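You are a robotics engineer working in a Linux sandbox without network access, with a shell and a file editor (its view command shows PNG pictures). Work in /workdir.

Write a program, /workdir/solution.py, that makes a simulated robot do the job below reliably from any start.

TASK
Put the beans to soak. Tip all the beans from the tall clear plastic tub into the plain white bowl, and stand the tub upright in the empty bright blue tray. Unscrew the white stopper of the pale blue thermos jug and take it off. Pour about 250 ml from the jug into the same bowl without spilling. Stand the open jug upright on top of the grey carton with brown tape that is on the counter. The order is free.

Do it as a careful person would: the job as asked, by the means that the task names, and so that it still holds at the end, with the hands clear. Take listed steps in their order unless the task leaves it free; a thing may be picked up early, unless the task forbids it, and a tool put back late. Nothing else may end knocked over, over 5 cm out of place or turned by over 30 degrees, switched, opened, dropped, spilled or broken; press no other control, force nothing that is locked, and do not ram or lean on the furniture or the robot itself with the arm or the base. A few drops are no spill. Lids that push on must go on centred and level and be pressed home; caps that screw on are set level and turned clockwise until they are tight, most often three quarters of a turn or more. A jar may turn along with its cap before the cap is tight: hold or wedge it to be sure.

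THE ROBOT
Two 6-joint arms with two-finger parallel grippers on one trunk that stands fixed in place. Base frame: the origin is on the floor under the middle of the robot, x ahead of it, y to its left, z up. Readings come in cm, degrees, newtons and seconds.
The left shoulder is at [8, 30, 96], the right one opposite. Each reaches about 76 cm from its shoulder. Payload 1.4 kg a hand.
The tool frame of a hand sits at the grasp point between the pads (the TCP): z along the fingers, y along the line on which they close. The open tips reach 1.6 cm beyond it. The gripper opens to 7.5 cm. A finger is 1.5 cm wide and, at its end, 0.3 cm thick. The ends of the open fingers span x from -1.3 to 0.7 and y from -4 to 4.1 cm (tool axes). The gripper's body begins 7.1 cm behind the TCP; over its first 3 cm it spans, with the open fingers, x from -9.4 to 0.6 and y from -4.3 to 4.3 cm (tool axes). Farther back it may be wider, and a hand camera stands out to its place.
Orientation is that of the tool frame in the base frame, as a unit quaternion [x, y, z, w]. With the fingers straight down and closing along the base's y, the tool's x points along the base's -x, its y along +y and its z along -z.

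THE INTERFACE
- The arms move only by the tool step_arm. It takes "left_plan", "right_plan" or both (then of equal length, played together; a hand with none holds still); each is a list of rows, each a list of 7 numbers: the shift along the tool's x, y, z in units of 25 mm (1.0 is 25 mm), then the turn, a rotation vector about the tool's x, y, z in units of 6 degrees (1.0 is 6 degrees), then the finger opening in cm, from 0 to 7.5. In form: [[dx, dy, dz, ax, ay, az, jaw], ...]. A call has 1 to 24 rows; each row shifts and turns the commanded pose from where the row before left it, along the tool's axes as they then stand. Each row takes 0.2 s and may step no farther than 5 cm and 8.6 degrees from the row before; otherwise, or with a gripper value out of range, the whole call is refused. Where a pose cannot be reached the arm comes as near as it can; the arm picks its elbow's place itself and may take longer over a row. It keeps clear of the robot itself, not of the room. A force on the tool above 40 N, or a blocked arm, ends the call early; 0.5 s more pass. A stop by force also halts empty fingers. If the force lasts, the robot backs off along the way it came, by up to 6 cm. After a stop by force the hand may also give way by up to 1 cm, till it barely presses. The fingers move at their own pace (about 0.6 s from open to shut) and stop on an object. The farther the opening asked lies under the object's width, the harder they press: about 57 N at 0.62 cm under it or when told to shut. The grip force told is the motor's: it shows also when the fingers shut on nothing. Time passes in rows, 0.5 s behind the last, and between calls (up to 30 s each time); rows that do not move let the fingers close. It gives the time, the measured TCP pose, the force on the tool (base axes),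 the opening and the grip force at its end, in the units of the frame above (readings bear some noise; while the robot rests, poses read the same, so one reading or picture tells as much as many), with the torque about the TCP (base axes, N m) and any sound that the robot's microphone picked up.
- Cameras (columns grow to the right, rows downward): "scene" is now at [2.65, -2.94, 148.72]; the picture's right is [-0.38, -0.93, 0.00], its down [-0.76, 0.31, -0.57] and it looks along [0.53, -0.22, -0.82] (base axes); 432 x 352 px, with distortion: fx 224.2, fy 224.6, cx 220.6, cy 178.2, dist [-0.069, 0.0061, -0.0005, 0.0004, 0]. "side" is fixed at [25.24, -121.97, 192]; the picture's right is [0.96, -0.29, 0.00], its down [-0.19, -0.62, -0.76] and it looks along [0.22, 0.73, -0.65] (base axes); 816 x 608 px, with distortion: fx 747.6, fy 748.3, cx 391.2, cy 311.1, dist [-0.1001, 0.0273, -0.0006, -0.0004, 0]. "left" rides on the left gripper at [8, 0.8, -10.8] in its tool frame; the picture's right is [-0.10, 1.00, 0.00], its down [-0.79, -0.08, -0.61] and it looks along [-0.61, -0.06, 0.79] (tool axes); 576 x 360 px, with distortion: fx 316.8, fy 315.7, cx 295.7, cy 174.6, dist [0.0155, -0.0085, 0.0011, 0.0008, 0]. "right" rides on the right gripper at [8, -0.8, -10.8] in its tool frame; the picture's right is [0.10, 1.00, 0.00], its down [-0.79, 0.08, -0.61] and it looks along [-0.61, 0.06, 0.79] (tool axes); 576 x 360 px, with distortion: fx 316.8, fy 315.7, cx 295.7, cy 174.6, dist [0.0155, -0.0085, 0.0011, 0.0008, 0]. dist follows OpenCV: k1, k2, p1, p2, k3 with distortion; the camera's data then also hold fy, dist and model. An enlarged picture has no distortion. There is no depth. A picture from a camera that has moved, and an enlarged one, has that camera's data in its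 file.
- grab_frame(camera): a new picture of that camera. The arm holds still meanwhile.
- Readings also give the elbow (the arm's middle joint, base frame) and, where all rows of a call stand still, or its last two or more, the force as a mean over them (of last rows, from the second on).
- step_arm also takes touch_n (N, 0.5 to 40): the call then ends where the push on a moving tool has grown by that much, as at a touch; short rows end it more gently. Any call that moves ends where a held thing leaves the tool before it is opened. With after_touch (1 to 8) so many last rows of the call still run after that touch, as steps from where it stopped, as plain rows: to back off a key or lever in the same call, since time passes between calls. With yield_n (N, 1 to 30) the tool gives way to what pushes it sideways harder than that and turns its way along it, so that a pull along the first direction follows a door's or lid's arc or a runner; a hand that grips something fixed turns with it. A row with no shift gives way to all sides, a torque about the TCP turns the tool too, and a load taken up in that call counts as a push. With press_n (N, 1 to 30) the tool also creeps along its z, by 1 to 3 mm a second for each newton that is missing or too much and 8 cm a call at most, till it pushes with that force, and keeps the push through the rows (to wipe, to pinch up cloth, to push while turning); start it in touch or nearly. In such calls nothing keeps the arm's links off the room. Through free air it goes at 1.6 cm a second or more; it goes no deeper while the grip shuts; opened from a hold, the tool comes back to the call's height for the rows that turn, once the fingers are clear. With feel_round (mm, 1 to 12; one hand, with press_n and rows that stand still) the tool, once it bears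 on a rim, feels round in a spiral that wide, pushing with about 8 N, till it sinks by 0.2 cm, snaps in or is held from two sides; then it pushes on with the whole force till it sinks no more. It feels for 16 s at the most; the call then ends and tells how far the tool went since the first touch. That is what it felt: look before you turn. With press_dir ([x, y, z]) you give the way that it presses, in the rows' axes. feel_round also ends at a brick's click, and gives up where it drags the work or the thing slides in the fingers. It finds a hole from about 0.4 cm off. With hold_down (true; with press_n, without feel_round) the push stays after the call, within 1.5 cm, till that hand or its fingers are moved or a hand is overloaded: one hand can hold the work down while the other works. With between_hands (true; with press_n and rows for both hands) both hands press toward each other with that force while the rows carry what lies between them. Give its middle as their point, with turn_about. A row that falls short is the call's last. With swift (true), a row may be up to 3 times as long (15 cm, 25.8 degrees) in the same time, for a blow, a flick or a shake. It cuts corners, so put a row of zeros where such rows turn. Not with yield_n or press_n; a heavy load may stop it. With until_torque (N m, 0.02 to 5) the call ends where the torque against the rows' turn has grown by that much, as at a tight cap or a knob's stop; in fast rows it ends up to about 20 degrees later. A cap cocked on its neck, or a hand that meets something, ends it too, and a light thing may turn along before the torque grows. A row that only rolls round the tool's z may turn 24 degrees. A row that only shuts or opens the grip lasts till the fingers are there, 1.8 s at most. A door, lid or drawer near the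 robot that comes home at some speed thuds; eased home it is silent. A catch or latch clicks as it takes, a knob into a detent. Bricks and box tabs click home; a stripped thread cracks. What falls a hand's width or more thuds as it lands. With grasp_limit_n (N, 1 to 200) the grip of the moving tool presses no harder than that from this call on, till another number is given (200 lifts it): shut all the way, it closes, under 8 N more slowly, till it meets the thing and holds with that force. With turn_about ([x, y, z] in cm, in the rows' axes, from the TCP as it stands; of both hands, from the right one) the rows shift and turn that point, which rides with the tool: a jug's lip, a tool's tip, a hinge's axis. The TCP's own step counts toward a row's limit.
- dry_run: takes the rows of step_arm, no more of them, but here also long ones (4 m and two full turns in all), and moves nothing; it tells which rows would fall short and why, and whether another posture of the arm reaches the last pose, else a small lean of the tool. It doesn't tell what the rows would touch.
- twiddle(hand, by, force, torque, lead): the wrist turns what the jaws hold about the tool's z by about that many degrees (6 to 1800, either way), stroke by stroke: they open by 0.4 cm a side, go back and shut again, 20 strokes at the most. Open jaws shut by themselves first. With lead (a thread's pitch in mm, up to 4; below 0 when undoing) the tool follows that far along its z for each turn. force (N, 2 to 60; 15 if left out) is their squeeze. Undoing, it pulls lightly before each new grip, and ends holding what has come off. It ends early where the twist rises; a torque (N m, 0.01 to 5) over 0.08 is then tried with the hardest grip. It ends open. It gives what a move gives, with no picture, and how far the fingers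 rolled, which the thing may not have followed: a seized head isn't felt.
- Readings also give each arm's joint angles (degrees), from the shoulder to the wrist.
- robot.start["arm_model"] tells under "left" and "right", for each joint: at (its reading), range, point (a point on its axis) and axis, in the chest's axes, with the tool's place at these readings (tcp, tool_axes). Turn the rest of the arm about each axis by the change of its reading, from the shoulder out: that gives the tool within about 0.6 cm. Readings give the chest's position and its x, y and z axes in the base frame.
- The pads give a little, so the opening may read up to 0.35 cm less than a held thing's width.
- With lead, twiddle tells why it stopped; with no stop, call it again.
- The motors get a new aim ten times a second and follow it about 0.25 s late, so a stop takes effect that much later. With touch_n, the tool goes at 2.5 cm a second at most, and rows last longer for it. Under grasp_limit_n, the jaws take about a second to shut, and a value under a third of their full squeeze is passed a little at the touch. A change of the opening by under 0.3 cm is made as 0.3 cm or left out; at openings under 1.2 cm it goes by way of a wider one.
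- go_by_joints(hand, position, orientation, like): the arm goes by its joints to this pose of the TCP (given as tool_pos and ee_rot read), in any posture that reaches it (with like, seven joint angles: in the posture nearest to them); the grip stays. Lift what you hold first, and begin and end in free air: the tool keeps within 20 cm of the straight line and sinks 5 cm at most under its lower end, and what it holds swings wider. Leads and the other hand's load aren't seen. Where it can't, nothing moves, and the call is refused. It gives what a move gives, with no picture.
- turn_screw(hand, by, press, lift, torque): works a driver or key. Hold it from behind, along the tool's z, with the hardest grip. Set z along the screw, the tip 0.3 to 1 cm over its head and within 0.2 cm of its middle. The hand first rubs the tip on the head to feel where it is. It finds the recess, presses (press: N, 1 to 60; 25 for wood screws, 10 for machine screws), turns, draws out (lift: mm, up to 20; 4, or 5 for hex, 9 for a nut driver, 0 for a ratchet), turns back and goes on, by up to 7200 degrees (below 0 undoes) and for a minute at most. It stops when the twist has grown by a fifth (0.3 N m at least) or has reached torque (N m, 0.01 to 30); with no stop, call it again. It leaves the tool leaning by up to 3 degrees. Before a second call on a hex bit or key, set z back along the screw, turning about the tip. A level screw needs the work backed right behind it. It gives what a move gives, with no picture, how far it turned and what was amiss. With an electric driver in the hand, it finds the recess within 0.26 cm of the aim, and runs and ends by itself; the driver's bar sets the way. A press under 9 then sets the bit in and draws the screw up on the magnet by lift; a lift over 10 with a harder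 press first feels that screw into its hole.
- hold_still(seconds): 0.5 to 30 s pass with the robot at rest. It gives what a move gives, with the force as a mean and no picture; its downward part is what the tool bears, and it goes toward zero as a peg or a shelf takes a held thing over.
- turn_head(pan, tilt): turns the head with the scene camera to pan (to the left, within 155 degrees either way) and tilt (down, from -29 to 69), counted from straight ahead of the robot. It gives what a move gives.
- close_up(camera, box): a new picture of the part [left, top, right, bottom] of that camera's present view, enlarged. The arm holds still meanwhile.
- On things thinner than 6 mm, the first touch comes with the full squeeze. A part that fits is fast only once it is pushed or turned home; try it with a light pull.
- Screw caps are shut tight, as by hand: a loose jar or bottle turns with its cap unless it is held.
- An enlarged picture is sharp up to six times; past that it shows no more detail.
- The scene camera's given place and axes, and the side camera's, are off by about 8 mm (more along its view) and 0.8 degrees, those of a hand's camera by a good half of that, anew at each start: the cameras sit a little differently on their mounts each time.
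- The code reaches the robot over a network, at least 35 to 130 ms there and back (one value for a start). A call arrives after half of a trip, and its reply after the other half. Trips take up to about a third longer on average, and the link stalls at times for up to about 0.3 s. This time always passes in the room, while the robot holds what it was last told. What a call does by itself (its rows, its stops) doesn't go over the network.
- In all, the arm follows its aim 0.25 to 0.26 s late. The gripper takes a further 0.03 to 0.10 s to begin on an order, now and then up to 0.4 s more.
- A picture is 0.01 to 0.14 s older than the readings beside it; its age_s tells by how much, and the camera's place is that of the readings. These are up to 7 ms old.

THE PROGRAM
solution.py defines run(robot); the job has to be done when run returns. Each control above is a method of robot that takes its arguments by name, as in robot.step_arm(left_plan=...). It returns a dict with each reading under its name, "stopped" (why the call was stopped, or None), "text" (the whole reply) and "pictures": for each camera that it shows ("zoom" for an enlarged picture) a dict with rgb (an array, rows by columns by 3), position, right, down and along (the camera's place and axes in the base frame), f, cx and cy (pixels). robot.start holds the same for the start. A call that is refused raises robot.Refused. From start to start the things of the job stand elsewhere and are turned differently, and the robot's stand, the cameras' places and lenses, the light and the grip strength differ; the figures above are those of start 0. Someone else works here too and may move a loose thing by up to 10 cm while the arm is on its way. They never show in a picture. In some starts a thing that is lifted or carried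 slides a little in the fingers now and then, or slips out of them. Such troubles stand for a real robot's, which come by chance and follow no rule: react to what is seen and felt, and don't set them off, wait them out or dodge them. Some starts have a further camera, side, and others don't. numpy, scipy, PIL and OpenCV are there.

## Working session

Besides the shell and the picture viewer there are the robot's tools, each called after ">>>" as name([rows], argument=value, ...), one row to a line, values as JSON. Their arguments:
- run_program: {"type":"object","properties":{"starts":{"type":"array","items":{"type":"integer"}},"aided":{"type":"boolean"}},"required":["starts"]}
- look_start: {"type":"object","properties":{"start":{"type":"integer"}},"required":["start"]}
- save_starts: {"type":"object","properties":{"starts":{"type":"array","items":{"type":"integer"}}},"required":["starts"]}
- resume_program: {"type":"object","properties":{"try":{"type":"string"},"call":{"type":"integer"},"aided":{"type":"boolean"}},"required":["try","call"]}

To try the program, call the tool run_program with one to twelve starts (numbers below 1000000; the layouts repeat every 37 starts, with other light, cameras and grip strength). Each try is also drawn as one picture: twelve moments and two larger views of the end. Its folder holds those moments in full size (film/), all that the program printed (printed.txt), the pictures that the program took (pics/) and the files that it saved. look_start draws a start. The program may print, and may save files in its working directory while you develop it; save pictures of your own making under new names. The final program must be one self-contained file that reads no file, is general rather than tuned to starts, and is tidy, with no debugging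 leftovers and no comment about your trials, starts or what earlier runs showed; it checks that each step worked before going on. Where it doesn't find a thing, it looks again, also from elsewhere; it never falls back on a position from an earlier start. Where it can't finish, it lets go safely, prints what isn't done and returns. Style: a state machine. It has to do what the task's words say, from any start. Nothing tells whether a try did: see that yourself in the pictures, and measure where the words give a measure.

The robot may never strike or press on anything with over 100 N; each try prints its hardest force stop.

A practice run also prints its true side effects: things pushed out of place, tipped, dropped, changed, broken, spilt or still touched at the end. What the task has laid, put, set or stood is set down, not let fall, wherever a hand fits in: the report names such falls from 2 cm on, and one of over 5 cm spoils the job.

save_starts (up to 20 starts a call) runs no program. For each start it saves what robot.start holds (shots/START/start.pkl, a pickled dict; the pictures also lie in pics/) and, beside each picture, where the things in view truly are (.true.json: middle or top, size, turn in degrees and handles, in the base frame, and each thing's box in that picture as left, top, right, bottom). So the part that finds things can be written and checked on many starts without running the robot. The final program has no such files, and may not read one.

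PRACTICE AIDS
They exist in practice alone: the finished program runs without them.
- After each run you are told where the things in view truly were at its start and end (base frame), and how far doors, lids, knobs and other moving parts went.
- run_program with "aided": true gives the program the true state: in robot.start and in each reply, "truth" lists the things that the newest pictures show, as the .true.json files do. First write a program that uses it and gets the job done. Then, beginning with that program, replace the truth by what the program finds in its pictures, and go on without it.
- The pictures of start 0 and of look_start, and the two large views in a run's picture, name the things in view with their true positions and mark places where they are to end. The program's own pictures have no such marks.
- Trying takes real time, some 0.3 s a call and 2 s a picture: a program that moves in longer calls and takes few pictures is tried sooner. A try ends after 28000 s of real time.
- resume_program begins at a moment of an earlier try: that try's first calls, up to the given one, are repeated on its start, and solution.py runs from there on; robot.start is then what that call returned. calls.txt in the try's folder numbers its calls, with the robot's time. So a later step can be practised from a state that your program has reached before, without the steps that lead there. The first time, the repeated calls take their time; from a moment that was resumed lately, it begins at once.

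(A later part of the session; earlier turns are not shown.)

```bash
cd /workdir; cat src/72_models* src/74_eyes*
```

```text
FINGER = [(-4.03, 3.75, -3.54), (-1.45, 3.75, 0.42), (-0.3, 3.75, 1.53), (0.71, 3.75, 1.38), (0.71, 4.0, 1.28),
          (0.71, 4.46, -1.32), (0.71, 5.49, -3.74)]
JUG_SHAPE = [(6.5, 1.05), (6.5, 16.7), (5.6, 18.2), (4.7, 18.8), (4.6, 19.5), (3.15, 21.2), (3.15, 24.2)]
KNOB_SHAPE = [(1.6, 24.2), (1.6, 24.6), (1.9, 25.9), (1.3, 26.35)]
OUTER_RIM, INNER_RIM = (3.15, 0.72), (2.62, 0.62)       # the radius, and how far the spout is drawn out
HANDLE = [(-6.5, 0.0, 16.55), (-10.6, 0.0, 16.2), (-11.65, 0.0, 14.8), (-11.65, 0.0, 7.7), (-10.8, 0.0, 6.4),
          (-6.5, 0.0, 4.0)]
SPOUT_GAP = 2.85 * heading(np.arange(-20.0, 21.0, 10.0)) + JUG_LIP[2] * Z


def fingers_outline(eye):
    finger = strokes(FINGER, 0.3)
    return np.concatenate([finger, finger * (1.0, -1.0, 1.0)])


def jug_rim(radius, spout):
    ways = np.arange(-180.0, 181.0, 7.5)
    return scaled(radius + spout * np.cos(np.radians(np.clip(2.0 * ways, -90.0, 90.0))) ** 2, heading(ways))


def neck_outline(eye, spacing):
    (_, low), (_, high) = JUG_SHAPE[-2:]
    rim = jug_rim(*OUTER_RIM)
    turn = wrap(bearing(rim - eye) - bearing(-eye))
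    parts = [strokes(rim + z * Z, spacing) for z in (low, high)]
    parts += [strokes([rim[k] + low * Z, rim[k] + high * Z], spacing / 2) for k in (turn.argmin(), turn.argmax())]
    return np.concatenate(parts)


def mouth_outline(eye):
    rims = [strokes(jug_rim(*rim) + JUG_LIP[2] * Z, 0.25) for rim in (OUTER_RIM, INNER_RIM)]
    return unhidden(np.concatenate(rims), KNOB_SHAPE, eye)


def knob_outline(eye, spacing):
    parts = [flanks(KNOB_SHAPE, eye, spacing / 2), hoop(*KNOB_SHAPE[2], spacing), hoop(*KNOB_SHAPE[3], spacing)]
    return unhidden(np.concatenate(parts + [neck_outline(eye, spacing)]), JUG_SHAPE + KNOB_SHAPE, eye)


def top_outline(eye):
    return np.concatenate([knob_outline(eye, 0.35), unhidden(flanks(JUG_SHAPE[1:-1], eye, 0.5), JUG_SHAPE, eye)])


def handle_outline(eye):
    parts = [tube(HANDLE, HANDLE_RADIUS, eye, 0.4), flanks(JUG_SHAPE[:2], eye, 0.6)]
    return unhidden(np.concatenate(parts), JUG_SHAPE, eye)


def body_outline(eye):
    return unhidden(np.concatenate([flanks(JUG_SHAPE[:-1], eye, 0.8), hoop(*JUG_SHAPE[0], 0.8)]), JUG_SHAPE, eye)


def bare_jug_outline(eye):
    return np.concatenate([body_outline(eye), knob_outline(eye, 0.8)])


def loop_outline(eye):
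    return unhidden(tube(HANDLE, HANDLE_RADIUS, eye, 0.8), JUG_SHAPE, eye)


def jug_outline(eye):
    return np.concatenate([bare_jug_outline(eye), loop_outline(eye)])


def held_jug_outline(eye):
    top = np.concatenate([neck_outline(eye, 0.5), strokes(jug_rim(*INNER_RIM) + JUG_LIP[2] * Z, 0.5)])
    return np.concatenate([body_outline(eye), unhidden(top, JUG_SHAPE, eye)])


def open_jug_outline(eye):
    return np.concatenate([held_jug_outline(eye), loop_outline(eye)])


def tub_outline(eye):
    foot = unhidden(hoop(*TUB_PROFILE[0], 0.6), TUB_PROFILE, eye)
    return np.concatenate([flanks(TUB_PROFILE, eye, 0.4), hoop(*TUB_PROFILE[-1], 0.5), foot])


def tub_top_outline(eye):
    upper = [(radius_at(TUB_PROFILE, 5.0), 5.0), TUB_PROFILE[-1]]
    return np.concatenate([flanks(upper, eye, 0.4), hoop(*TUB_PROFILE[-1], 0.5)])


def bowl_outline(eye):
    return hoop(BOWL_RADIUS, BOWL_HEIGHT, 0.6)


def corners(size, height):
    return vector([1.0, -1.0, -1.0, 1.0, 1.0], [1.0, 1.0, -1.0, -1.0, 1.0], 0.0) * size / 2 + height * Z


def carton_outline(eye):
    top, foot = corners(CARTON_SIZE, CARTON_SIZE[2]), corners(CARTON_SIZE, 0.0)
    lines = [top] + [[top[0] * (1, 0, 1) + side * TAPE_WIDTH * Y, top[1] * (1, 0, 1) + side * TAPE_WIDTH * Y]
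                     for side in (-0.5, 0.5)]
    for k in range(4):
        middle = (foot[k] + foot[k + 1]) / 2
        if dot(eye - middle, middle) > 0:
            lines.append([top[k], foot[k], foot[k + 1], top[k + 1]])
    return np.concatenate([strokes(line, 1.2) for line in lines])


def tray_outline(eye):
    rims = [corners(np.add(TRAY_SIZE, grown), height) for grown, height in ((0.3, 7.1), (-2.1, 7.4))]
    return np.concatenate([strokes([0.9 * a + 0.1 * b, 0.1 * a + 0.9 * b], 1.0)
                           for rim in rims for a, b in zip(rim, rim[1:])])


@dataclass
class Part:
    """An outline to be fitted, the point that it is turned about, and the least match that counts."""
    outline: callable
    middle: np.ndarray
    least_match: float


@dataclass
class Look(Part):
    """How a whole thing looks: its size, and where it has which colour (a round thing with x towards the eye)."""
    reach: float
    patches: dict = None
    boxy: bool = False


@dataclass
class Hold(Part):
    """A part that a hand takes, and how."""
    thing: str
    jaw: float          # the opening on the way in
    slack: float        # how near the grasp the hand has to come
    openings: tuple     # those of a good grip
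    way_out: tuple      # steps back and up
    squeeze: float = FULL_SQUEEZE


BY_KNOB = Hold(top_outline, 24.0 * Z, 0.27, "jug", WIDE_JAW, 0.5, (2.7, 4.2), ((2.5, 0.5), (5.0, 3.0)))
BY_HANDLE = Hold(handle_outline, np.array(BAR) + Z, 0.3, "jug", HANDLE_JAW, 1.0, (1.0, 2.4), ((4.5, 0.0), (9.0, 1.0)))
BY_SIDES = Hold(tub_outline, 5.5 * Z, 0.3, "tub", WIDE_JAW, 0.45, (5.2, 7.7), ((3.5, 1.0), (5.0, 8.0)), 20.0)
LOOKS = {
    "jug": Look(jug_outline, 13.0 * Z, 0.4, 19.0,
                {"pale blue": vector(*grid([5.0], [-4.0, 0.0, 4.0], [4.0, 9.0, 14.0, 18.0]))}),
    "bowl": Look(bowl_outline, BOWL_HEIGHT * Z, 0.6, 14.0, {"white": ring(7.8, BOWL_HEIGHT)}),
    "tray": Look(tray_outline, 7.0 * Z, 0.6, 24.0,
                 {"bright blue": vector(*grid([-10.0, 0.0, 10.0], [-14.0, -5.0, 5.0, 14.0], [7.5]))}, True),
    "carton": Look(carton_outline, 8.0 * Z, 0.42, 20.0,
                   {"tape": vector(np.linspace(-11.0, 11.0, 9), 0.0, 9.0),
                    "light grey": vector(*grid([-10.0, -6.0, 6.0, 10.0], [-5.0, 5.0], [9.0]))}, True),
    "tub": Look(tub_outline, 5.5 * Z, 0.55, 11.0, {"milky": vector(*grid([2.5], [-1.7, 0.0, 1.7], [2.0, 6.0, 10.0]))}),
}
OPEN_JUG = replace(LOOKS["jug"], outline=open_jug_outline)
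HELD_JUG = replace(LOOKS["jug"], outline=held_jug_outline, least_match=0.36)
JUG_OUTLINES = (jug_outline, open_jug_outline)
JUG_MOUTH = Look(mouth_outline, JUG_LIP[2] * Z, 0.6, 7.0)
TUB_TOP = Look(tub_top_outline, 8.0 * Z, 0.62, 14.0)

# log(blue / red), log(green / red) and log(brightness), and how far each may be off
COLOURS = {
    "pale blue": ((0.16, 0.13, 5.1), (0.1, 0.09, 0.5)),
    "white": ((0.0, 0.0, 5.5), (0.09, 0.08, 0.25)),
    "bright blue": ((0.78, 0.49, 5.0), (0.25, 0.18, 0.6)),
    "tape": ((-0.75, -0.19, 4.9), (0.22, 0.1, 0.4)),
    "light grey": ((0.02, 0.03, 5.35), (0.09, 0.08, 0.35)),
    "milky": ((-0.05, -0.04, 4.85), (0.12, 0.1, 0.3)),
    "beans": ((-0.75, -0.7, 3.8), (0.25, 0.25, 0.5)),
    "counter": ((-0.43, -0.41, 4.5), (0.2, 0.18, 0.7)),
}


def likeness(view, colour):
    """How much each pixel is like the colour, from 0 to 1."""
    red, green, blue = np.moveaxis(np.log(cv2.GaussianBlur(view.rgb, (0, 0), 0.8) + 5.0), -1, 0)
    tones = np.dstack([blue - red, green - red, (red + green + blue) / 3.0])
    middle, spread = COLOURS[colour]
    return np.exp(-0.5 * length((tones - middle) / spread) ** 2).astype(np.float32)


def candidates(view, look, places):
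    """Poses at the places where the wide picture looks most like the thing, the best first."""
    if look.boxy:
        poses = (shift(places[:, None]) @ spin(Z, np.arange(0.0, 180.0, 10.0))).reshape(-1, 4, 4)
    else:
        poses = shift(places) @ spin(Z, bearing(view.eye - places))
    scores = np.mean([view.read(likeness(view, colour), view.pixels(carried(poses, points))).mean(-1)
                      for colour, points in look.patches.items()], 0)
    keep = np.argsort(-scores)[:2500]
    poses, scores = poses[keep], scores[keep]
    eye = vector(0.0 if look.boxy else 50.0, 0.0, view.eye[2] - COUNTER)
    scores *= 0.15 + view.match(poses, look.outline(eye), 2.0)
    found = []
    while len(found) < 3 and scores.max() > 0.08:
        found.append(poses[np.argmax(scores)])
        scores[length(origin(poses) - origin(found[-1])) < 8.0] = 0.0
    return found


def turned_jug(view, look, pose):
    """The jug's pose turned to match its handle; the dark gap in the spout helps where the handle is hidden."""
    turns = np.arange(0.0, 360.0, 3.0)
    poses = pose @ spin(Z, turns)
    outlines = [look.outline(view.eye_of(p)) for p in poses]
    scores = np.array([(view.match(p[None], o, 2.0)[0] - 0.25) * len(o) for p, o in zip(poses, outlines)])
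    near = abs(wrap(turns - turns[np.argmax(scores)])) < 35.0
    scores -= 12.0 * np.log(view.brightness(carried(poses, SPOUT_GAP)) + 20.0)
    return poses[near][np.argmax(scores[near])]


def slipped_jugs(view, arm):
    """Of the poses that the jug can swing to in the grip, those that cover the most pale blue."""
    gripped = inverse(handle_grasp(arm, np.eye(4)))
    nod, swing, slide = grid(np.arange(-75.0, 76.0, 12.5), np.arange(-90.0, 91.0, 18.0), [-3.0, 0.0, 3.0])
    poses = (arm.pose @ about(placed(gripped, BAR), spin(Y, nod)) @ gripped @ about(BAR, spin(Z, swing))
             @ shift(scaled(slide, Z)))
    blue = cv2.resize(likeness(view, "pale blue"), None, fx=0.25, fy=0.25, interpolation=cv2.INTER_AREA)
    shapes = (view.pixels(carried(poses, skin(JUG_PROFILE, 8.0))) / 4).astype(np.int32)
    masks = (cv2.fillConvexPoly(np.zeros(blue.shape, np.uint8), cv2.convexHull(shape), 1) for shape in shapes)
    scores = np.array([np.sum(np.minimum(blue[mask > 0], 0.4) - 0.15) for mask in masks])
    ends = carried(poses, scaled([0.0, JUG_LIP[2]], Z))
    for _ in range(5):
        best = np.argmax(scores)
        yield poses[best]
        scores[length(ends - ends[best]).max(-1) < 5.0] = -np.inf


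class Eyes:
    """Finds things with the head camera, and steers the hands by their own cameras."""

    def __init__(self, robot):
        self.robot = robot
        self.mounts = {camera: np.eye(4) for camera in ("scene", "left", "right")}
        self.wide = View(robot.start["pictures"]["scene"])
        self.floor_plan = None
        self.clutter = []

    # ------------------------------------------------------------ the cameras

    def take(self, camera):
        return View(self.robot.grab_frame(camera=camera)["pictures"][camera], self.mounts[camera])

    def remount(self, camera, view, correction):
        """From now on, move the camera as the correction moves this view."""
        self.mounts[camera] = self.mounts[camera] @ inverse(view.pose) @ correction @ view.pose

    def calibrate(self, arm):
        """Find how a hand's camera sits on its mount, from the open fingers that it sees at the start."""
        view = View(self.robot.start["pictures"][arm.hand])
        seen, match = view.fit(fingers_outline, arm.pose, (1.2, 1.2, 1.2, 0.0, 0.0, 0.0))
        if match > 0.35:
            self.remount(arm.hand, view, arm.pose @ inverse(seen))

    def level(self, feet):
        """Correct the head camera by the feet of things that all stand on the counter; gives the correction."""
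        eye, along = self.wide.eye, self.wide.pose[:3, 2]
        doubt = np.array([0.014, 0.014, 0.9])
        slopes = doubt * vector(feet[:, 1] - eye[1], eye[0] - feet[:, 0], along[2])
        fix = doubt * np.linalg.solve(slopes.T @ slopes + 0.4 ** 2 * np.eye(3), slopes.T @ (COUNTER - feet[:, 2]))
        correction = shift(eye + fix[2] * along) @ twist(np.degrees([fix[0], fix[1], 0.0])) @ shift(-eye)
        self.remount("scene", self.wide, correction)
        return correction

    def glance(self):
        self.wide = self.take("scene")

    def face(self, point):
        way = point - self.wide.eye
        tilt = math.degrees(math.atan2(-way[2], length(way[:2])))
        self.robot.turn_head(pan=float(bearing(way)), tilt=min(tilt, 65.0))
        self.glance()

    def close_up(self, point, reach):
        """An enlarged picture of what lies within that reach of the point."""
        if not self.wide.shows(point, 0.8 * reach * self.wide.focal[0] / length(point - self.wide.eye)):
            self.face(point)
        rim = point + reach * np.vstack([self.wide.pose[:3, :2].T, -self.wide.pose[:3, :2].T])
        pixels = np.clip(self.wide.pixels(rim), 0, self.wide.size - 1)
        reply = self.robot.close_up(camera="scene", box=[int(v) for v in (*pixels.min(0), *pixels.max(0))])
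        return View(reply["pictures"]["zoom"], self.mounts["scene"])

    # ------------------------------------------------------------ finding things

    def inspect(self, look, pose, spread):
        """The pose near the given one at which a close look shows the thing, and the match."""
        return self.close_up(placed(pose, look.middle), look.reach).fit(look.outline, pose, spread, look.middle)

    def scan(self, look, places):
        """The best pose near any of the places, and its match."""
        spread, fits = (4.0, 4.0, 3.0, 2.0, 2.0, 8.0), [(None, 0.0)]
        for pose in candidates(self.wide, look, places):
            view = self.close_up(placed(pose, look.middle), look.reach)
            if look.outline in JUG_OUTLINES:
                pose = turned_jug(view, look, view.fit(bare_jug_outline, pose, spread, look.middle)[0])
            fits.append(view.fit(look.outline, pose, spread, look.middle))
        return max(fits, key=lambda fit: fit[1])

    def search(self, look, places):
        """The pose of a thing near one of the places, or None. Looks again with the head turned, if need be."""
        self.glance()
        for aside in (0.0, 35.0, -35.0, None):
            pose, match = self.scan(look, places)
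            if match > look.least_match:
                return self.turned_by_spout(pose) if look.outline in JUG_OUTLINES else pose
            if aside is not None:
                self.face(places.mean(0) + aside * Y)
        return None

    def turned_by_spout(self, pose):
        """The jug's pose turned to match its spout, where the handle is behind it."""
        if abs(bearing(self.wide.eye_of(pose))) > 50.0:
            return pose
        mouth, match = self.inspect(JUG_MOUTH, pose, (1.8, 1.8, 1.8, 2.0, 2.0, 22.0))
        return pose @ spin(Z, rotvec(inverse(pose) @ mouth)[2]) if match > JUG_MOUTH.least_match else pose

    def track(self, arm):
        """The pose of the jug that the hand holds by its handle, or None."""
        spread = (3.0, 3.0, 3.0, 10.0, 10.0, 6.0)
        pose, match = self.inspect(HELD_JUG, arm.held, spread)
        if match < 0.55:
            view = self.close_up(origin(arm.pose), 26.0)
            for guess in slipped_jugs(view, arm):
                other, score = view.fit(HELD_JUG.outline, guess, spread, HELD_JUG.middle)
                if score - 0.04 > match:
                    pose, match = other, score - 0.04
        turn = bearing(-placed(inverse(pose) @ arm.held, BAR))      # the handle has to be at the fingers
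        return pose @ spin(Z, turn - np.clip(turn, -6.0, 6.0)) if match > HELD_JUG.least_match else None

    def standing(self, look, pose, floor=COUNTER):
        """The thing seen at that pose, moved along the line of sight until it stands on the floor."""
        ray = placed(pose, look.middle) - self.wide.eye
        at = self.wide.eye + ray * (floor + look.middle[2] - self.wide.eye[2]) / ray[2] - look.middle
        return Thing(at, float(bearing(pose[:3, 0])))

    def sight(self, arm, pose, reach):
        """Where the hand's camera sees the thing that it expects at the pose, or None."""
        view, part = self.take(arm.hand), arm.hold
        view.eye -= arm.bias
        seen, match = view.fit(part.outline, pose, (reach, reach, reach, 8.0, 8.0, 6.0), part.middle)
        near = length(placed(seen, part.middle) - placed(pose, part.middle)) < 4.5
        return seen if near and match > part.least_match else None

    # ------------------------------------------------------------ the rest of the counter

    def chart(self, things):
        """Note where the counter is bare or covered only by the known things, and where tall clutter stands."""
        self.face(np.mean([thing.at for thing in things.values()], 0) - 8.0 * X)
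        view = self.wide
        mask = (likeness(view, "counter") > 0.1).astype(np.uint8)
        for name, thing in things.items():
            for x, y, low, high, radius, hx, hy, yaw in solids_of(name, thing):
                box = carried(shift((x, y, 0.0)) @ spin(Z, math.degrees(yaw)), corners((2 * hx, 2 * hy, 0.0), 0.0))
                points = box[:, None] + np.vstack([ring(radius + 1.5, low), ring(radius + 1.5, high)])
                cv2.fillConvexPoly(mask, cv2.convexHull(view.pixels(points.reshape(-1, 3)).astype(np.int32)), 1)
        mask = cv2.medianBlur(mask, 5).astype(np.float32)
        self.floor_plan, self.clutter = (view, mask), []
        for way in np.arange(-75.0, 76.0, 3.0):
            feet = vector(*view.eye[:2], COUNTER) + scaled(np.arange(36.0, 110.0), heading(way))
            hidden = view.read(1.0 - mask, view.pixels(feet[:, None] + scaled(np.arange(12.0), Z))).mean(-1) > 0.9
            hidden &= (feet[:, 0] > COUNTER_EDGE + 10.0) & (feet[:, 0] < 90.0)
            if hidden.any():
                middle = feet[hidden.argmax()] + 9.0 * heading(way)
                self.clutter.append(solid(middle, COUNTER, COUNTER + 22.0, 3.5, (5.5, 0.0), way))

    def bare(self, places, radius):
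        view, mask = self.floor_plan
        probes = places[:, None] + np.vstack([ring(radius, 0.0), ring(radius / 2, 0.0, 5)])
        return view.read(mask, view.pixels(probes)).min(-1) > 0.5

    # ------------------------------------------------------------ what is in the vessels

    def is_open(self, jug):
        """Whether a good part of the jug's mouth is dark, where the stopper would be white."""
        view = self.close_up(jug.at + JUG_MOUTH.middle, 9.0)
        mouth = view.fit(mouth_outline, jug.pose, (3.0, 3.0, 0.0, 0.0, 0.0, 22.0), JUG_MOUTH.middle)[0]
        return np.mean(view.brightness(carried(mouth, disc(1.9, JUG_LIP[2]))[:, None]) < 80.0) > 0.25

    def bowl_view(self, bowl):
        """A close look at the bowl, and where its foot is in that picture."""
        look = LOOKS["bowl"]
        view = self.close_up(bowl.at + 5.0 * Z, 12.0)
        pose, match = view.fit(look.outline, bowl.pose, (2.0, 2.0, 0.0, 0.0, 0.0, 0.0), look.middle)
        if match < 0.35:
            raise Setback("the bowl is not where it was")
        return view, origin(pose)

    def water_in(self, bowl):
        """Millilitres in the bowl, from the height at which its far wall turns darker and bluer."""
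        view, foot = self.bowl_view(bowl)
        step = 0.04
        heights = np.arange(BOWL_INSIDE[0][1], 7.5, step)
        radii = radius_at(BOWL_INSIDE, heights)
        ways = heading(bearing(foot - view.eye) + np.arange(-115.0, 116.0, 3.0))
        wall = foot + scaled(radii[:, None], ways) + scaled(heights[:, None], Z)
        tones = view.read(np.log(cv2.GaussianBlur(view.rgb, (0, 0), 0.8) + 10.0), view.pixels(wall))
        red, _, blue = np.moveaxis(tones[8:] - tones[:-8], -1, 0)
        scores = (np.clip(red / 0.1, -1.0, 1.0) + np.clip((red - blue) / 0.04, -1.0, 1.0)).mean(-1) / 2
        return float(math.pi * step * np.sum(radii[:scores.argmax() + 4] ** 2)) if scores.max() > 0.35 else 0.0

    def beans_in_bowl(self, bowl):
        """Whether a dark heap lies in the white bowl."""
        view, foot = self.bowl_view(bowl)
        floor = view.brightness(foot + disc(4.0, 3.5)[:, None])
        return np.mean(floor < 0.5 * view.brightness(foot + ring(8.3, 7.4, 36))) > 0.15

    def beans_in_tub(self, tub):
        """Whether beans show in the tub, which is held with its mouth towards the head."""
        radius, height = TUB_PROFILE[-1]
        view = self.close_up(placed(tub, height * Z), 9.0)
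        mouth, match = view.fit(lambda eye: hoop(radius, height, 0.3), tub, (3.5, 3.5, 3.5, 0.0, 0.0, 0.0), height * Z)
        beans = view.read(likeness(view, "beans"), view.pixels(carried(mouth, disc(radius - 0.8, height)))) > 0.3
        return match > 0.4 and beans.mean() > 0.012
```

```bash
cd /workdir; cat src/80_job*
```

```text
# ---------------------------------------------------------------- the job

PLACES = vector(*grid(np.arange(COUNTER_EDGE + 2.0, 101.0, 1.5), np.arange(-90.0, 75.0, 1.5), [COUNTER]))
STEPS = {"stopper": "the stopper is not off the jug", "water": "the bowl does not hold the water",
         "jug": "the jug does not stand on the carton", "beans": "the beans are not all in the bowl",
         "tub": "the tub does not stand in the tray"}
MOST_SETBACKS = 7           # for each errand: the survey, the jug and the tub
HINGE_SQUEEZE = 8.0         # so light that the jug's handle can turn between the fingers
THREAD_TURN = 400.0         # the stopper stays in its thread for at least this turn


class Job:
    """The state machine. Each state does one step, checks it, and returns the next state."""

    def __init__(self, robot):
        self.robot = robot
        self.arms = Arm(robot, "left"), Arm(robot, "right")
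        self.holder = self.turner = self.tipper = None
        self.eyes = Eyes(robot)
        self.things = {}
        self.done = dict.fromkeys(STEPS, False)
        self.errand, self.failed = "survey", None
        self.setbacks, self.visits = Counter(), Counter()
        self.unscrewed = 0.0

    def run(self):
        state = self.unfold
        while state:
            self.visits[state] += 1
            try:
                state = state()
            except (Setback, self.robot.Refused) as setback:
                print(f"{state.__name__}: {setback}")
                self.failed = state
                self.setbacks.update((self.errand, state))
                state = self.recover if self.setbacks[self.errand] <= MOST_SETBACKS + 3 else None
        for step, complaint in STEPS.items():
            if not self.done[step]:
                print("Not done:", complaint)

    # ------------------------------------------------------------ keeping track of the things

    def look_of(self, name):
        return OPEN_JUG if name == "jug" and self.done["stopper"] else LOOKS[name]

    def solids(self, arm, *skip):
        """What the arm has to keep clear of: the things but those named, the clutter, and the other arm."""
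        found = [s for name, thing in self.things.items() if name not in skip for s in solids_of(name, thing)]
        for other in self.arms:
            if other is not arm and not other.parked:
                found += other.as_solids(other.pose, other.opening)
        return found + self.eyes.clutter

    def round_about(self, name):
        at = self.things[name].at
        return at + vector(*grid(*[np.arange(-13.5, 13.6, 1.5)] * 2, [0.0]))

    def seek(self, name, places):
        pose = self.eyes.search(self.look_of(name), places)
        if pose is None:
            raise Setback(f"the {name} is not to be seen")
        return pose

    def locate(self, name):
        """Find a thing in plain view anew, round the place where it was."""
        pose = self.seek(name, self.round_about(name))
        self.things[name] = self.eyes.standing(self.look_of(name), pose, self.things[name].at[2])
        return self.things[name]

    def refresh(self, name):
        """Look whether a thing, which may be partly hidden, has been moved; if so, note its new place."""
        look, old = self.look_of(name), self.things[name]
        staying = self.eyes.inspect(look, old.pose, (1.2, 1.2, 1.0, 2.0, 2.0, 3.0))[1]
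        if staying > 0.75:
            return False
        self.eyes.glance()
        pose, match = self.eyes.scan(look, self.round_about(name))
        moved = match > max(staying + 0.13, look.least_match)
        if moved:
            self.things[name] = self.eyes.standing(look, pose, old.at[2])
        return moved

    def confirm(self, name):
        if self.refresh(name):
            raise Setback(f"the {name} has been moved")

    def watch(self, arm):
        """Look at the jug in the hand. A small offset of its handle is the arm's error; the rest has slipped."""
        seen = self.eyes.track(arm)
        if seen is not None:
            offset = placed(seen, BAR) - placed(arm.held, BAR)
            arm.correct(offset / max(length(offset) / 2.0, 1.0))
            arm.load.pose = inverse(arm.pose) @ seen
        return seen is not None

    def check_jug(self, arm):
        if not self.watch(arm):
            raise Setback("the jug is not to be seen in the hand")
        arm.check_grip()

    def tub_in_tray(self):
        pose, match = self.eyes.inspect(TUB_TOP, self.things["tub"].pose, (4.0, 4.0, 2.0, 3.0, 3.0, 0.0))
        foot = self.eyes.standing(TUB_TOP, pose).at
        return match > TUB_TOP.least_match and within(self.things["tray"], TRAY_FLOOR, foot)

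    def regauge(self, arm):
        """Note how the tub now sits in the fingers, as the hand's camera sees it."""
        arm.check_grip()
        seen = self.eyes.sight(arm, arm.held, 2.0)
        if seen is not None:
            arm.load.pose = inverse(arm.pose) @ seen

    # ------------------------------------------------------------ shared moves

    def steer(self, arm, grasp, reach):
        """Correct the arm by what its own camera sees. Gives the grasp, rolled to fit where the fit is tight."""
        pose, middle = self.things[arm.hold.thing].pose, arm.hold.middle
        seen = self.eyes.sight(arm, pose, reach)
        if seen is None:
            raise Setback(f"the {arm.hand} hand does not see the {arm.hold.thing}")
        arm.correct(placed(pose, middle) - placed(seen, middle))
        ahead = heading(yaw_of(grasp))
        roll = dot(rotvec(seen @ inverse(pose)), ahead) if arm.hold is BY_SIDES else 0.0
        return about(origin(grasp), spin(ahead, np.clip(roll, -6.0, 6.0))) @ grasp

    def close_in(self, arm, grasp, stops):
        """Bring the open hand to the grasp, steering at each stop (how far back next, and how far to search)."""
        for back, reach in stops:
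            arm.settle(0.4, 2)
            arm.glide(backed(self.steer(arm, grasp, reach), back), 1.2)
        for attempt in range(4):
            arm.settle()
            goal = self.steer(arm, grasp, 1.5)
            if length(origin(arm.pose) - origin(goal)) < arm.hold.slack * (1.0 + attempt / 3.0):
                return
            arm.hop(goal)
        raise Setback(f"the {arm.hand} hand does not get round the {arm.hold.thing}")

    def reach_for(self, arm, hold, grasp):
        arm.jaw = hold.jaw
        arm.travel(backed(grasp, *STAND_OFF), self.solids(arm))
        if not any(other.hold for other in self.arms):
            self.confirm(hold.thing)
        arm.hold = hold
        self.close_in(arm, grasp, [(5.5, 4.0), (0.0, 2.0)])

    def pinch_knob(self, arm):
        """Shut the hand on the knob. A narrow grip has only its top, a wide one has the jug's neck."""
        arm.set_jaw(0.0)
        for _ in range(2):
            if 2 * KNOB_RADIUS - 0.25 < arm.opening < BY_KNOB.openings[1]:
                break
            rise = 0.7 if arm.opening > 2 * KNOB_RADIUS else -0.5
            arm.set_jaw(WIDE_JAW)
            arm.hop(shift(rise * Z) @ arm.goal)
            arm.settle(0.25)
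            arm.set_jaw(0.0)
        arm.check_grip()
        arm.relax()

    def right_jug(self, arm):
        """Stand the jug on the counter, however it hangs in the hand."""
        for rise in (5.0, 3.0):
            self.watch(arm)
            goal = plan_righting(arm, arm.load, origin(arm.held), self.solids(arm), self.eyes.bare)
            arm.travel(shift(rise * Z) @ goal, self.solids(arm))
            arm.weigh()
        arm.land(goal)
        arm.set_jaw(0.0, HINGE_SQUEEZE)
        for _ in range(5):
            self.watch(arm)
            if tilt_of(arm.held) < 9.0:
                return
            tools, jugs = swinging_up(arm.pose, arm.held)
            for pose in shift(origin(tools[1:]) - origin(arm.pose)) @ arm.goal:
                arm.glide(pose, 0.8)
            arm.load.pose = inverse(arm.pose) @ jugs[-1]
        arm.relax()
        arm.set_jaw(0.0)
        arm.load.weight = JUG_WEIGHT - WANTED_ML / 100.0
        raise Setback("the jug does not come upright")

    def withdraw(self, arm):
        """Open the hand, note where its load is left, and go home."""
        if arm.load.name:
            at = origin(arm.held)
            on_carton = within(self.things["carton"], CARTON_SIZE, at)
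            floor = COUNTER + (CARTON_SIZE[2] if on_carton else 0.0)
            self.things[arm.load.name] = Thing(vector(at[0], at[1], floor), float(bearing(arm.held[:3, 0])))
            arm.load = NO_LOAD
        if arm.hold:
            arm.relax()
            arm.release()
            way_out, arm.hold = stations(arm.goal, *arm.hold.way_out), None
            for pose in way_out[1:]:
                arm.glide(pose, 1.0)
        if not arm.parked:
            arm.trim = np.zeros(6)
            arm.travel(arm.home, self.solids(arm))
            arm.correct(arm.bias)
            arm.hop(arm.home)

    # ------------------------------------------------------------ states: finding out what to do

    def unfold(self):
        for arm in self.arms:
            self.eyes.calibrate(arm)
            arm.unfold()
        return self.survey

    def survey(self):
        """Find all things, and choose the hand that reaches both the bowl and the carton with the jug."""
        poses = {name: self.seek(name, PLACES) for name in LOOKS}
        correction = self.eyes.level(origin(np.stack(list(poses.values()))))
        self.eyes.glance()
        self.things = {name: self.eyes.standing(LOOKS[name], correction @ pose) for name, pose in poses.items()}
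        self.eyes.chart(self.things)
        costs = []
        for arm in self.arms:
            load, solids = jug_load(np.eye(4), handle_grasp(arm, np.eye(4))), self.solids(arm, "jug")
            lighter = replace(load, weight=JUG_WEIGHT - WANTED_ML / 100.0)
            costs.append(pour_options(arm, load, self.things["bowl"], solids, self.eyes.wide.eye)[1].min()
                         + carton_options(arm, lighter, self.things["carton"], solids)[1].min())
        self.holder, self.turner = self.arms[::1 if costs[0] < costs[1] + 0.3 else -1]
        return self.choose

    def review(self):
        """With the hands clear, look how everything stands."""
        if self.errand == "jug":
            jug = self.locate("jug")
            self.done["stopper"] = self.done["stopper"] or self.eyes.is_open(jug)
            self.done["jug"] = jug.at[2] > COUNTER + 1.0 and within(self.things["carton"], CARTON_SIZE, jug.at, 3.0)
        else:
            self.done["tub"] = self.tub_in_tray()
        if not self.done["tub"]:
            for name in ("bowl", "tray", "tub") + (() if self.done["jug"] else ("carton",)):
                self.refresh(name)
        return self.choose

    def choose(self):
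        """The water goes first, as it is measured in the empty bowl."""
        for errand, state in (("jug", self.turn_jug), ("tub", self.take_tub)):
            if not self.done[errand] and self.setbacks[errand] < MOST_SETBACKS and self.visits[state] < 12:
                self.errand = errand
                return state
        return None

    def recover(self):
        """Try the step twice more with what is still well in the hand; else let go and take a fresh look."""
        for arm in self.arms:
            arm.feel()
        carrying = any(arm.laden and not arm.askew for arm in self.arms)
        repeatable = (self.stow_stopper, self.pour_water, self.place_jug, self.tip_beans, self.check_beans,
                      self.place_tub)
        hopeful = self.setbacks[self.failed] % 3 and self.setbacks[self.errand] < MOST_SETBACKS
        return self.failed if carrying and hopeful and self.failed in repeatable else self.let_go

    def let_go(self):
        """Put down what is still in the hands, and clear them away."""
        for arm in sorted(self.arms, key=lambda arm: arm is self.holder):
            if arm.laden and arm.hold is BY_HANDLE:
                self.right_jug(arm)
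            elif arm.laden:
                goal = arm.load.tool_at(arm.source)
                arm.travel(shift(2.5 * Z) @ goal, self.solids(arm, "jug"))
                arm.land(goal)
            self.withdraw(arm)
        if self.setbacks[self.errand] > MOST_SETBACKS:
            return None if self.errand == "survey" else self.choose
        return self.survey if self.errand == "survey" else self.review

    # ------------------------------------------------------------ states: the jug

    def turn_jug(self):
        """Carry the jug by its knob until one hand can take its handle and the other its stopper."""
        arm, jug, solids = self.holder, self.things["jug"], self.solids(self.holder, "jug")
        if self.done["stopper"] or hold_cost(arm, self.turner, jug.at[None], np.array([jug.yaw]), solids)[0] < 1.2:
            return self.hold_jug
        grasp, path = plan_jug_move(arm, self.turner, jug, solids, self.eyes.bare)
        self.reach_for(arm, BY_KNOB, grasp)
        self.pinch_knob(arm)
        arm.lift(jug_load(jug.pose, arm.pose, 10.0), 2.5)
        arm.weigh()
        for pose in path[1:]:
            arm.check_grip()
            arm.glide(arm.load.tool_at(shift(2.5 * Z) @ pose), 3.0, 6.0)
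            arm.source = pose
        arm.land(arm.load.tool_at(path[-1]))
        self.withdraw(arm)
        return self.review

    def hold_jug(self):
        arm = self.holder
        self.reach_for(arm, BY_HANDLE, handle_grasp(arm, self.things["jug"].pose))
        arm.set_jaw(0.0)
        arm.check_grip()
        arm.relax(3)
        return self.lift_jug if self.done["stopper"] else self.unscrew

    def unscrew(self):
        """Turn the stopper stroke by stroke, in the end with a pull, until it comes up."""
        arm, jug = self.turner, self.things["jug"]
        pitch, first, last = plan_strokes(arm, jug.at, self.solids(arm, "jug") + solids_of("jug", jug)[3:])
        start, drift = (first + last) / 2, np.zeros(3)
        self.reach_for(arm, BY_KNOB, knob_grasp(jug.at, start, pitch))
        for _ in range(round(1100.0 / (last - first))):
            self.pinch_knob(arm)
            self.holder.feel()
            gripped, anchor = arm.pose, placed(inverse(self.holder.pose), origin(arm.pose))
            self.unscrewed += last - start
            pull = 2.5 if self.unscrewed > THREAD_TURN else 0.5
            t = fractions(math.ceil((last - start) / 6.0))
            turning = shift(jug.at + scaled(t, drift + pull * Z)) @ spin(Z, t * (last - start)) @ shift(-jug.at)
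            arm.follow(turning @ gripped)
            if self.stopper_rise(anchor) > 1.3:
                arm.glide(shift(1.5 * Z) @ turning[-3] @ gripped, 0.5)
                if self.stopper_rise(anchor) > 2.4 and arm.opening > BY_KNOB.openings[0]:
                    arm.source = shift(jug.at + (KNOB_TOP - STOPPER_HEIGHT) * Z)
                    arm.load = Load("stopper", inverse(gripped) @ arm.source, STOPPER_POINTS)
                    arm.glide(shift(2.5 * Z) @ arm.goal, 0.8)
                    return self.stow_stopper
            drift += (origin(arm.pose) - origin(arm.goal)) * (1.0, 1.0, 0.0)
            start = first
            arm.relax(2)
            arm.set_jaw(WIDE_JAW)
            arm.glide(backed(knob_grasp(jug.at, last, pitch), 3.0, 1.8))
            arm.follow(backed(knob_grasp(jug.at, last + fractions(12) * (first - last), pitch), 3.0, 1.8))
            arm.glide(backed(knob_grasp(jug.at, first, pitch), 3.0, 0.5))
            self.close_in(arm, knob_grasp(jug.at, first, pitch), [(0.0, 2.0)])
        raise Setback("the stopper does not come loose")

    def stopper_rise(self, anchor):
        """How far the turning hand has risen over the anchor, a point that rides with the holding hand."""
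        self.holder.feel()
        return origin(self.turner.pose)[2] - placed(self.holder.pose, anchor)[2]

    def stow_stopper(self):
        arm = self.turner
        arm.check_grip()
        goal = plan_stopper_place(arm, arm.load, self.solids(arm), self.eyes.bare)
        arm.travel(backed(goal, 0.0, 5.0), self.solids(arm))
        arm.check_grip()
        arm.land(goal)
        self.withdraw(arm)
        self.done["stopper"] = self.eyes.is_open(self.things["jug"])
        if not self.done["stopper"]:
            raise Setback("the stopper is still in the jug")
        return self.lift_jug

    def lift_jug(self):
        arm = self.holder
        for name in ("bowl", "carton"):
            self.refresh(name)
        arm.lift(jug_load(self.things.pop("jug").pose, arm.pose, 10.0), 3.0)
        arm.weigh()
        return self.place_jug if self.done["water"] else self.pour_water

    def pour_water(self):
        arm = self.holder
        self.check_jug(arm)
        self.refresh("bowl")
        bowl = self.things["bowl"]
        paths, costs = pour_options(arm, arm.load, bowl, self.solids(arm), self.eyes.wide.eye)
        jugs = paths[cheapest(costs, "the jug does not reach the bowl")] @ arm.load.pose
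        arm.travel(arm.load.tool_at(shift(2.0 * Z) @ jugs[0]), self.solids(arm))
        arm.settle(0.5, 2)
        self.check_jug(arm)
        self.confirm("bowl")
        self.meter(arm, bowl, shift(self.eyes.bowl_view(bowl)[1] - bowl.at) @ jugs)
        self.robot.hold_still(seconds=3.0)
        water = self.eyes.water_in(bowl)
        if water < WANTED_ML - 25.0:
            raise Setback(f"only {water:.0f} ml are in the bowl")
        print(f"The bowl holds {water:.0f} ml.")
        self.done["water"] = True
        return self.place_jug

    def meter(self, arm, bowl, jugs):
        """Tilt the jug through its poses, ever more slowly, till what still runs will be enough; then tilt it back."""
        def tilted(deg):
            k = min(np.searchsorted(JUG_TILTS, deg, "right"), len(jugs) - 1)
            t = (deg - JUG_TILTS[k - 1]) / (JUG_TILTS[k] - JUG_TILTS[k - 1])
            return arm.load.tool_at(blend(jugs[k - 1], jugs[k], np.array([t]))[0])

        tilt, weight = JUG_TILTS[0], arm.load.weight
        before = last = water = self.eyes.water_in(bowl)
        try:
            while water + 1.1 * (water - last) < WANTED_ML and tilt < JUG_TILTS[-1]:
                if water < before + 20.0:
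                    tilt += np.interp(tilt, (70.0, 86.0), (7.0, 1.3))
                else:
                    tilt += 1.0 if water < 0.45 * WANTED_ML else 0.4
                arm.follow([tilted(tilt)])
                if 77.0 < tilt < 82.0:
                    self.check_jug(arm)
                last, water = water, self.eyes.water_in(bowl)
                arm.load.weight = weight - (water - before) / 100.0
        finally:
            for deg in np.linspace(tilt, JUG_TILTS[0], 6)[1:] if arm.laden and not arm.askew else ():
                arm.hop(tilted(deg))

    def place_jug(self):
        arm = self.holder
        self.check_jug(arm)
        for rise in (6.0, 4.0):
            tools, costs = carton_options(arm, arm.load, self.things["carton"], self.solids(arm))
            costs += length(origin(tools) - origin(arm.pose)) / 50.0
            goal = tools[cheapest(costs, "the jug does not reach the carton")] @ arm.load.pose
            arm.travel(arm.load.tool_at(shift(rise * Z) @ goal), self.solids(arm))
            arm.weigh()
            arm.settle(0.5, 2)
            self.check_jug(arm)
        self.confirm("carton")
        arm.land(arm.load.tool_at(goal))
        self.withdraw(arm)
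        return self.review

    # ------------------------------------------------------------ states: the tub

    def take_tub(self):
        tub, solids = self.locate("tub"), self.solids(None, "tub")
        uses = [lambda arm, load: tipping_options(arm, load, self.things["bowl"], solids),
                lambda arm, load: tray_options(arm, load, self.things["tray"], self.solids(arm, "tub", "tray"))]
        arm, grasp = plan_tub_grasp(self.arms, tub, uses, solids)
        self.tipper = arm
        self.reach_for(arm, BY_SIDES, grasp)
        arm.set_jaw(0.0)
        arm.check_grip()
        arm.relax()
        load = tub_load(shift(self.things.pop("tub").at) @ spin(Z, yaw_of(arm.pose)), arm.pose)
        arm.correct(arm.bias * (0.6, 0.6, 0.0))         # much of it comes from nudging the tub, and holds only here
        arm.lift(load, 5.0)
        return self.place_tub if self.done["beans"] else self.tip_beans

    def tip_beans(self):
        arm = self.tipper
        self.regauge(arm)
        paths, costs = tipping_options(arm, arm.load, self.things["bowl"], self.solids(arm))
        path = paths[cheapest(costs, "the tub does not reach the bowl")] @ arm.load.pose
        arm.travel(arm.load.tool_at(shift(1.5 * Z) @ path[0]), self.solids(arm))
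        self.regauge(arm)
        self.confirm("bowl")
        tools = arm.load.tool_at(path)
        arm.glide(tools[0])
        arm.settle(0.4, 2)
        arm.follow(blend(tools[:-1], tools[1:], fractions(6)).reshape(-1, 4, 4))
        arm.follow(tools[[-2, -2, -1, -1, -1] * 3])
        arm.load.weight = 0.3
        arm.follow(blend(tools[:0:-1], tools[-2::-1], fractions(2)).reshape(-1, 4, 4))
        return self.check_beans

    def check_beans(self):
        """Show the inside of the tub to the head camera, and look for the heap in the bowl."""
        arm = self.tipper
        tools, costs = showing_options(arm, arm.load, self.eyes.wide.eye, self.solids(arm))
        arm.travel(tools[cheapest(costs, "the tub cannot be shown")], self.solids(arm))
        self.regauge(arm)
        self.done["beans"] = not self.eyes.beans_in_tub(arm.held)
        return self.place_tub if self.done["beans"] or self.visits[self.tip_beans] > 3 else self.tip_beans

    def place_tub(self):
        arm = self.tipper
        self.refresh("tray")
        paths, costs = tray_options(arm, arm.load, self.things["tray"], self.solids(arm, "tray"))
        path = paths[cheapest(costs, "the tub does not reach the tray")] @ arm.load.pose
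        arm.travel(arm.load.tool_at(path[0]), self.solids(arm))
        arm.settle(0.4, 2)
        self.regauge(arm)
        self.confirm("tray")
        arm.glide(arm.load.tool_at(path[1]))
        arm.land(arm.load.tool_at(path[2]))
        self.withdraw(arm)
        self.done["beans"] &= self.eyes.beans_in_bowl(self.things["bowl"])
        return self.review


def run(robot):
    Job(robot).run()
```

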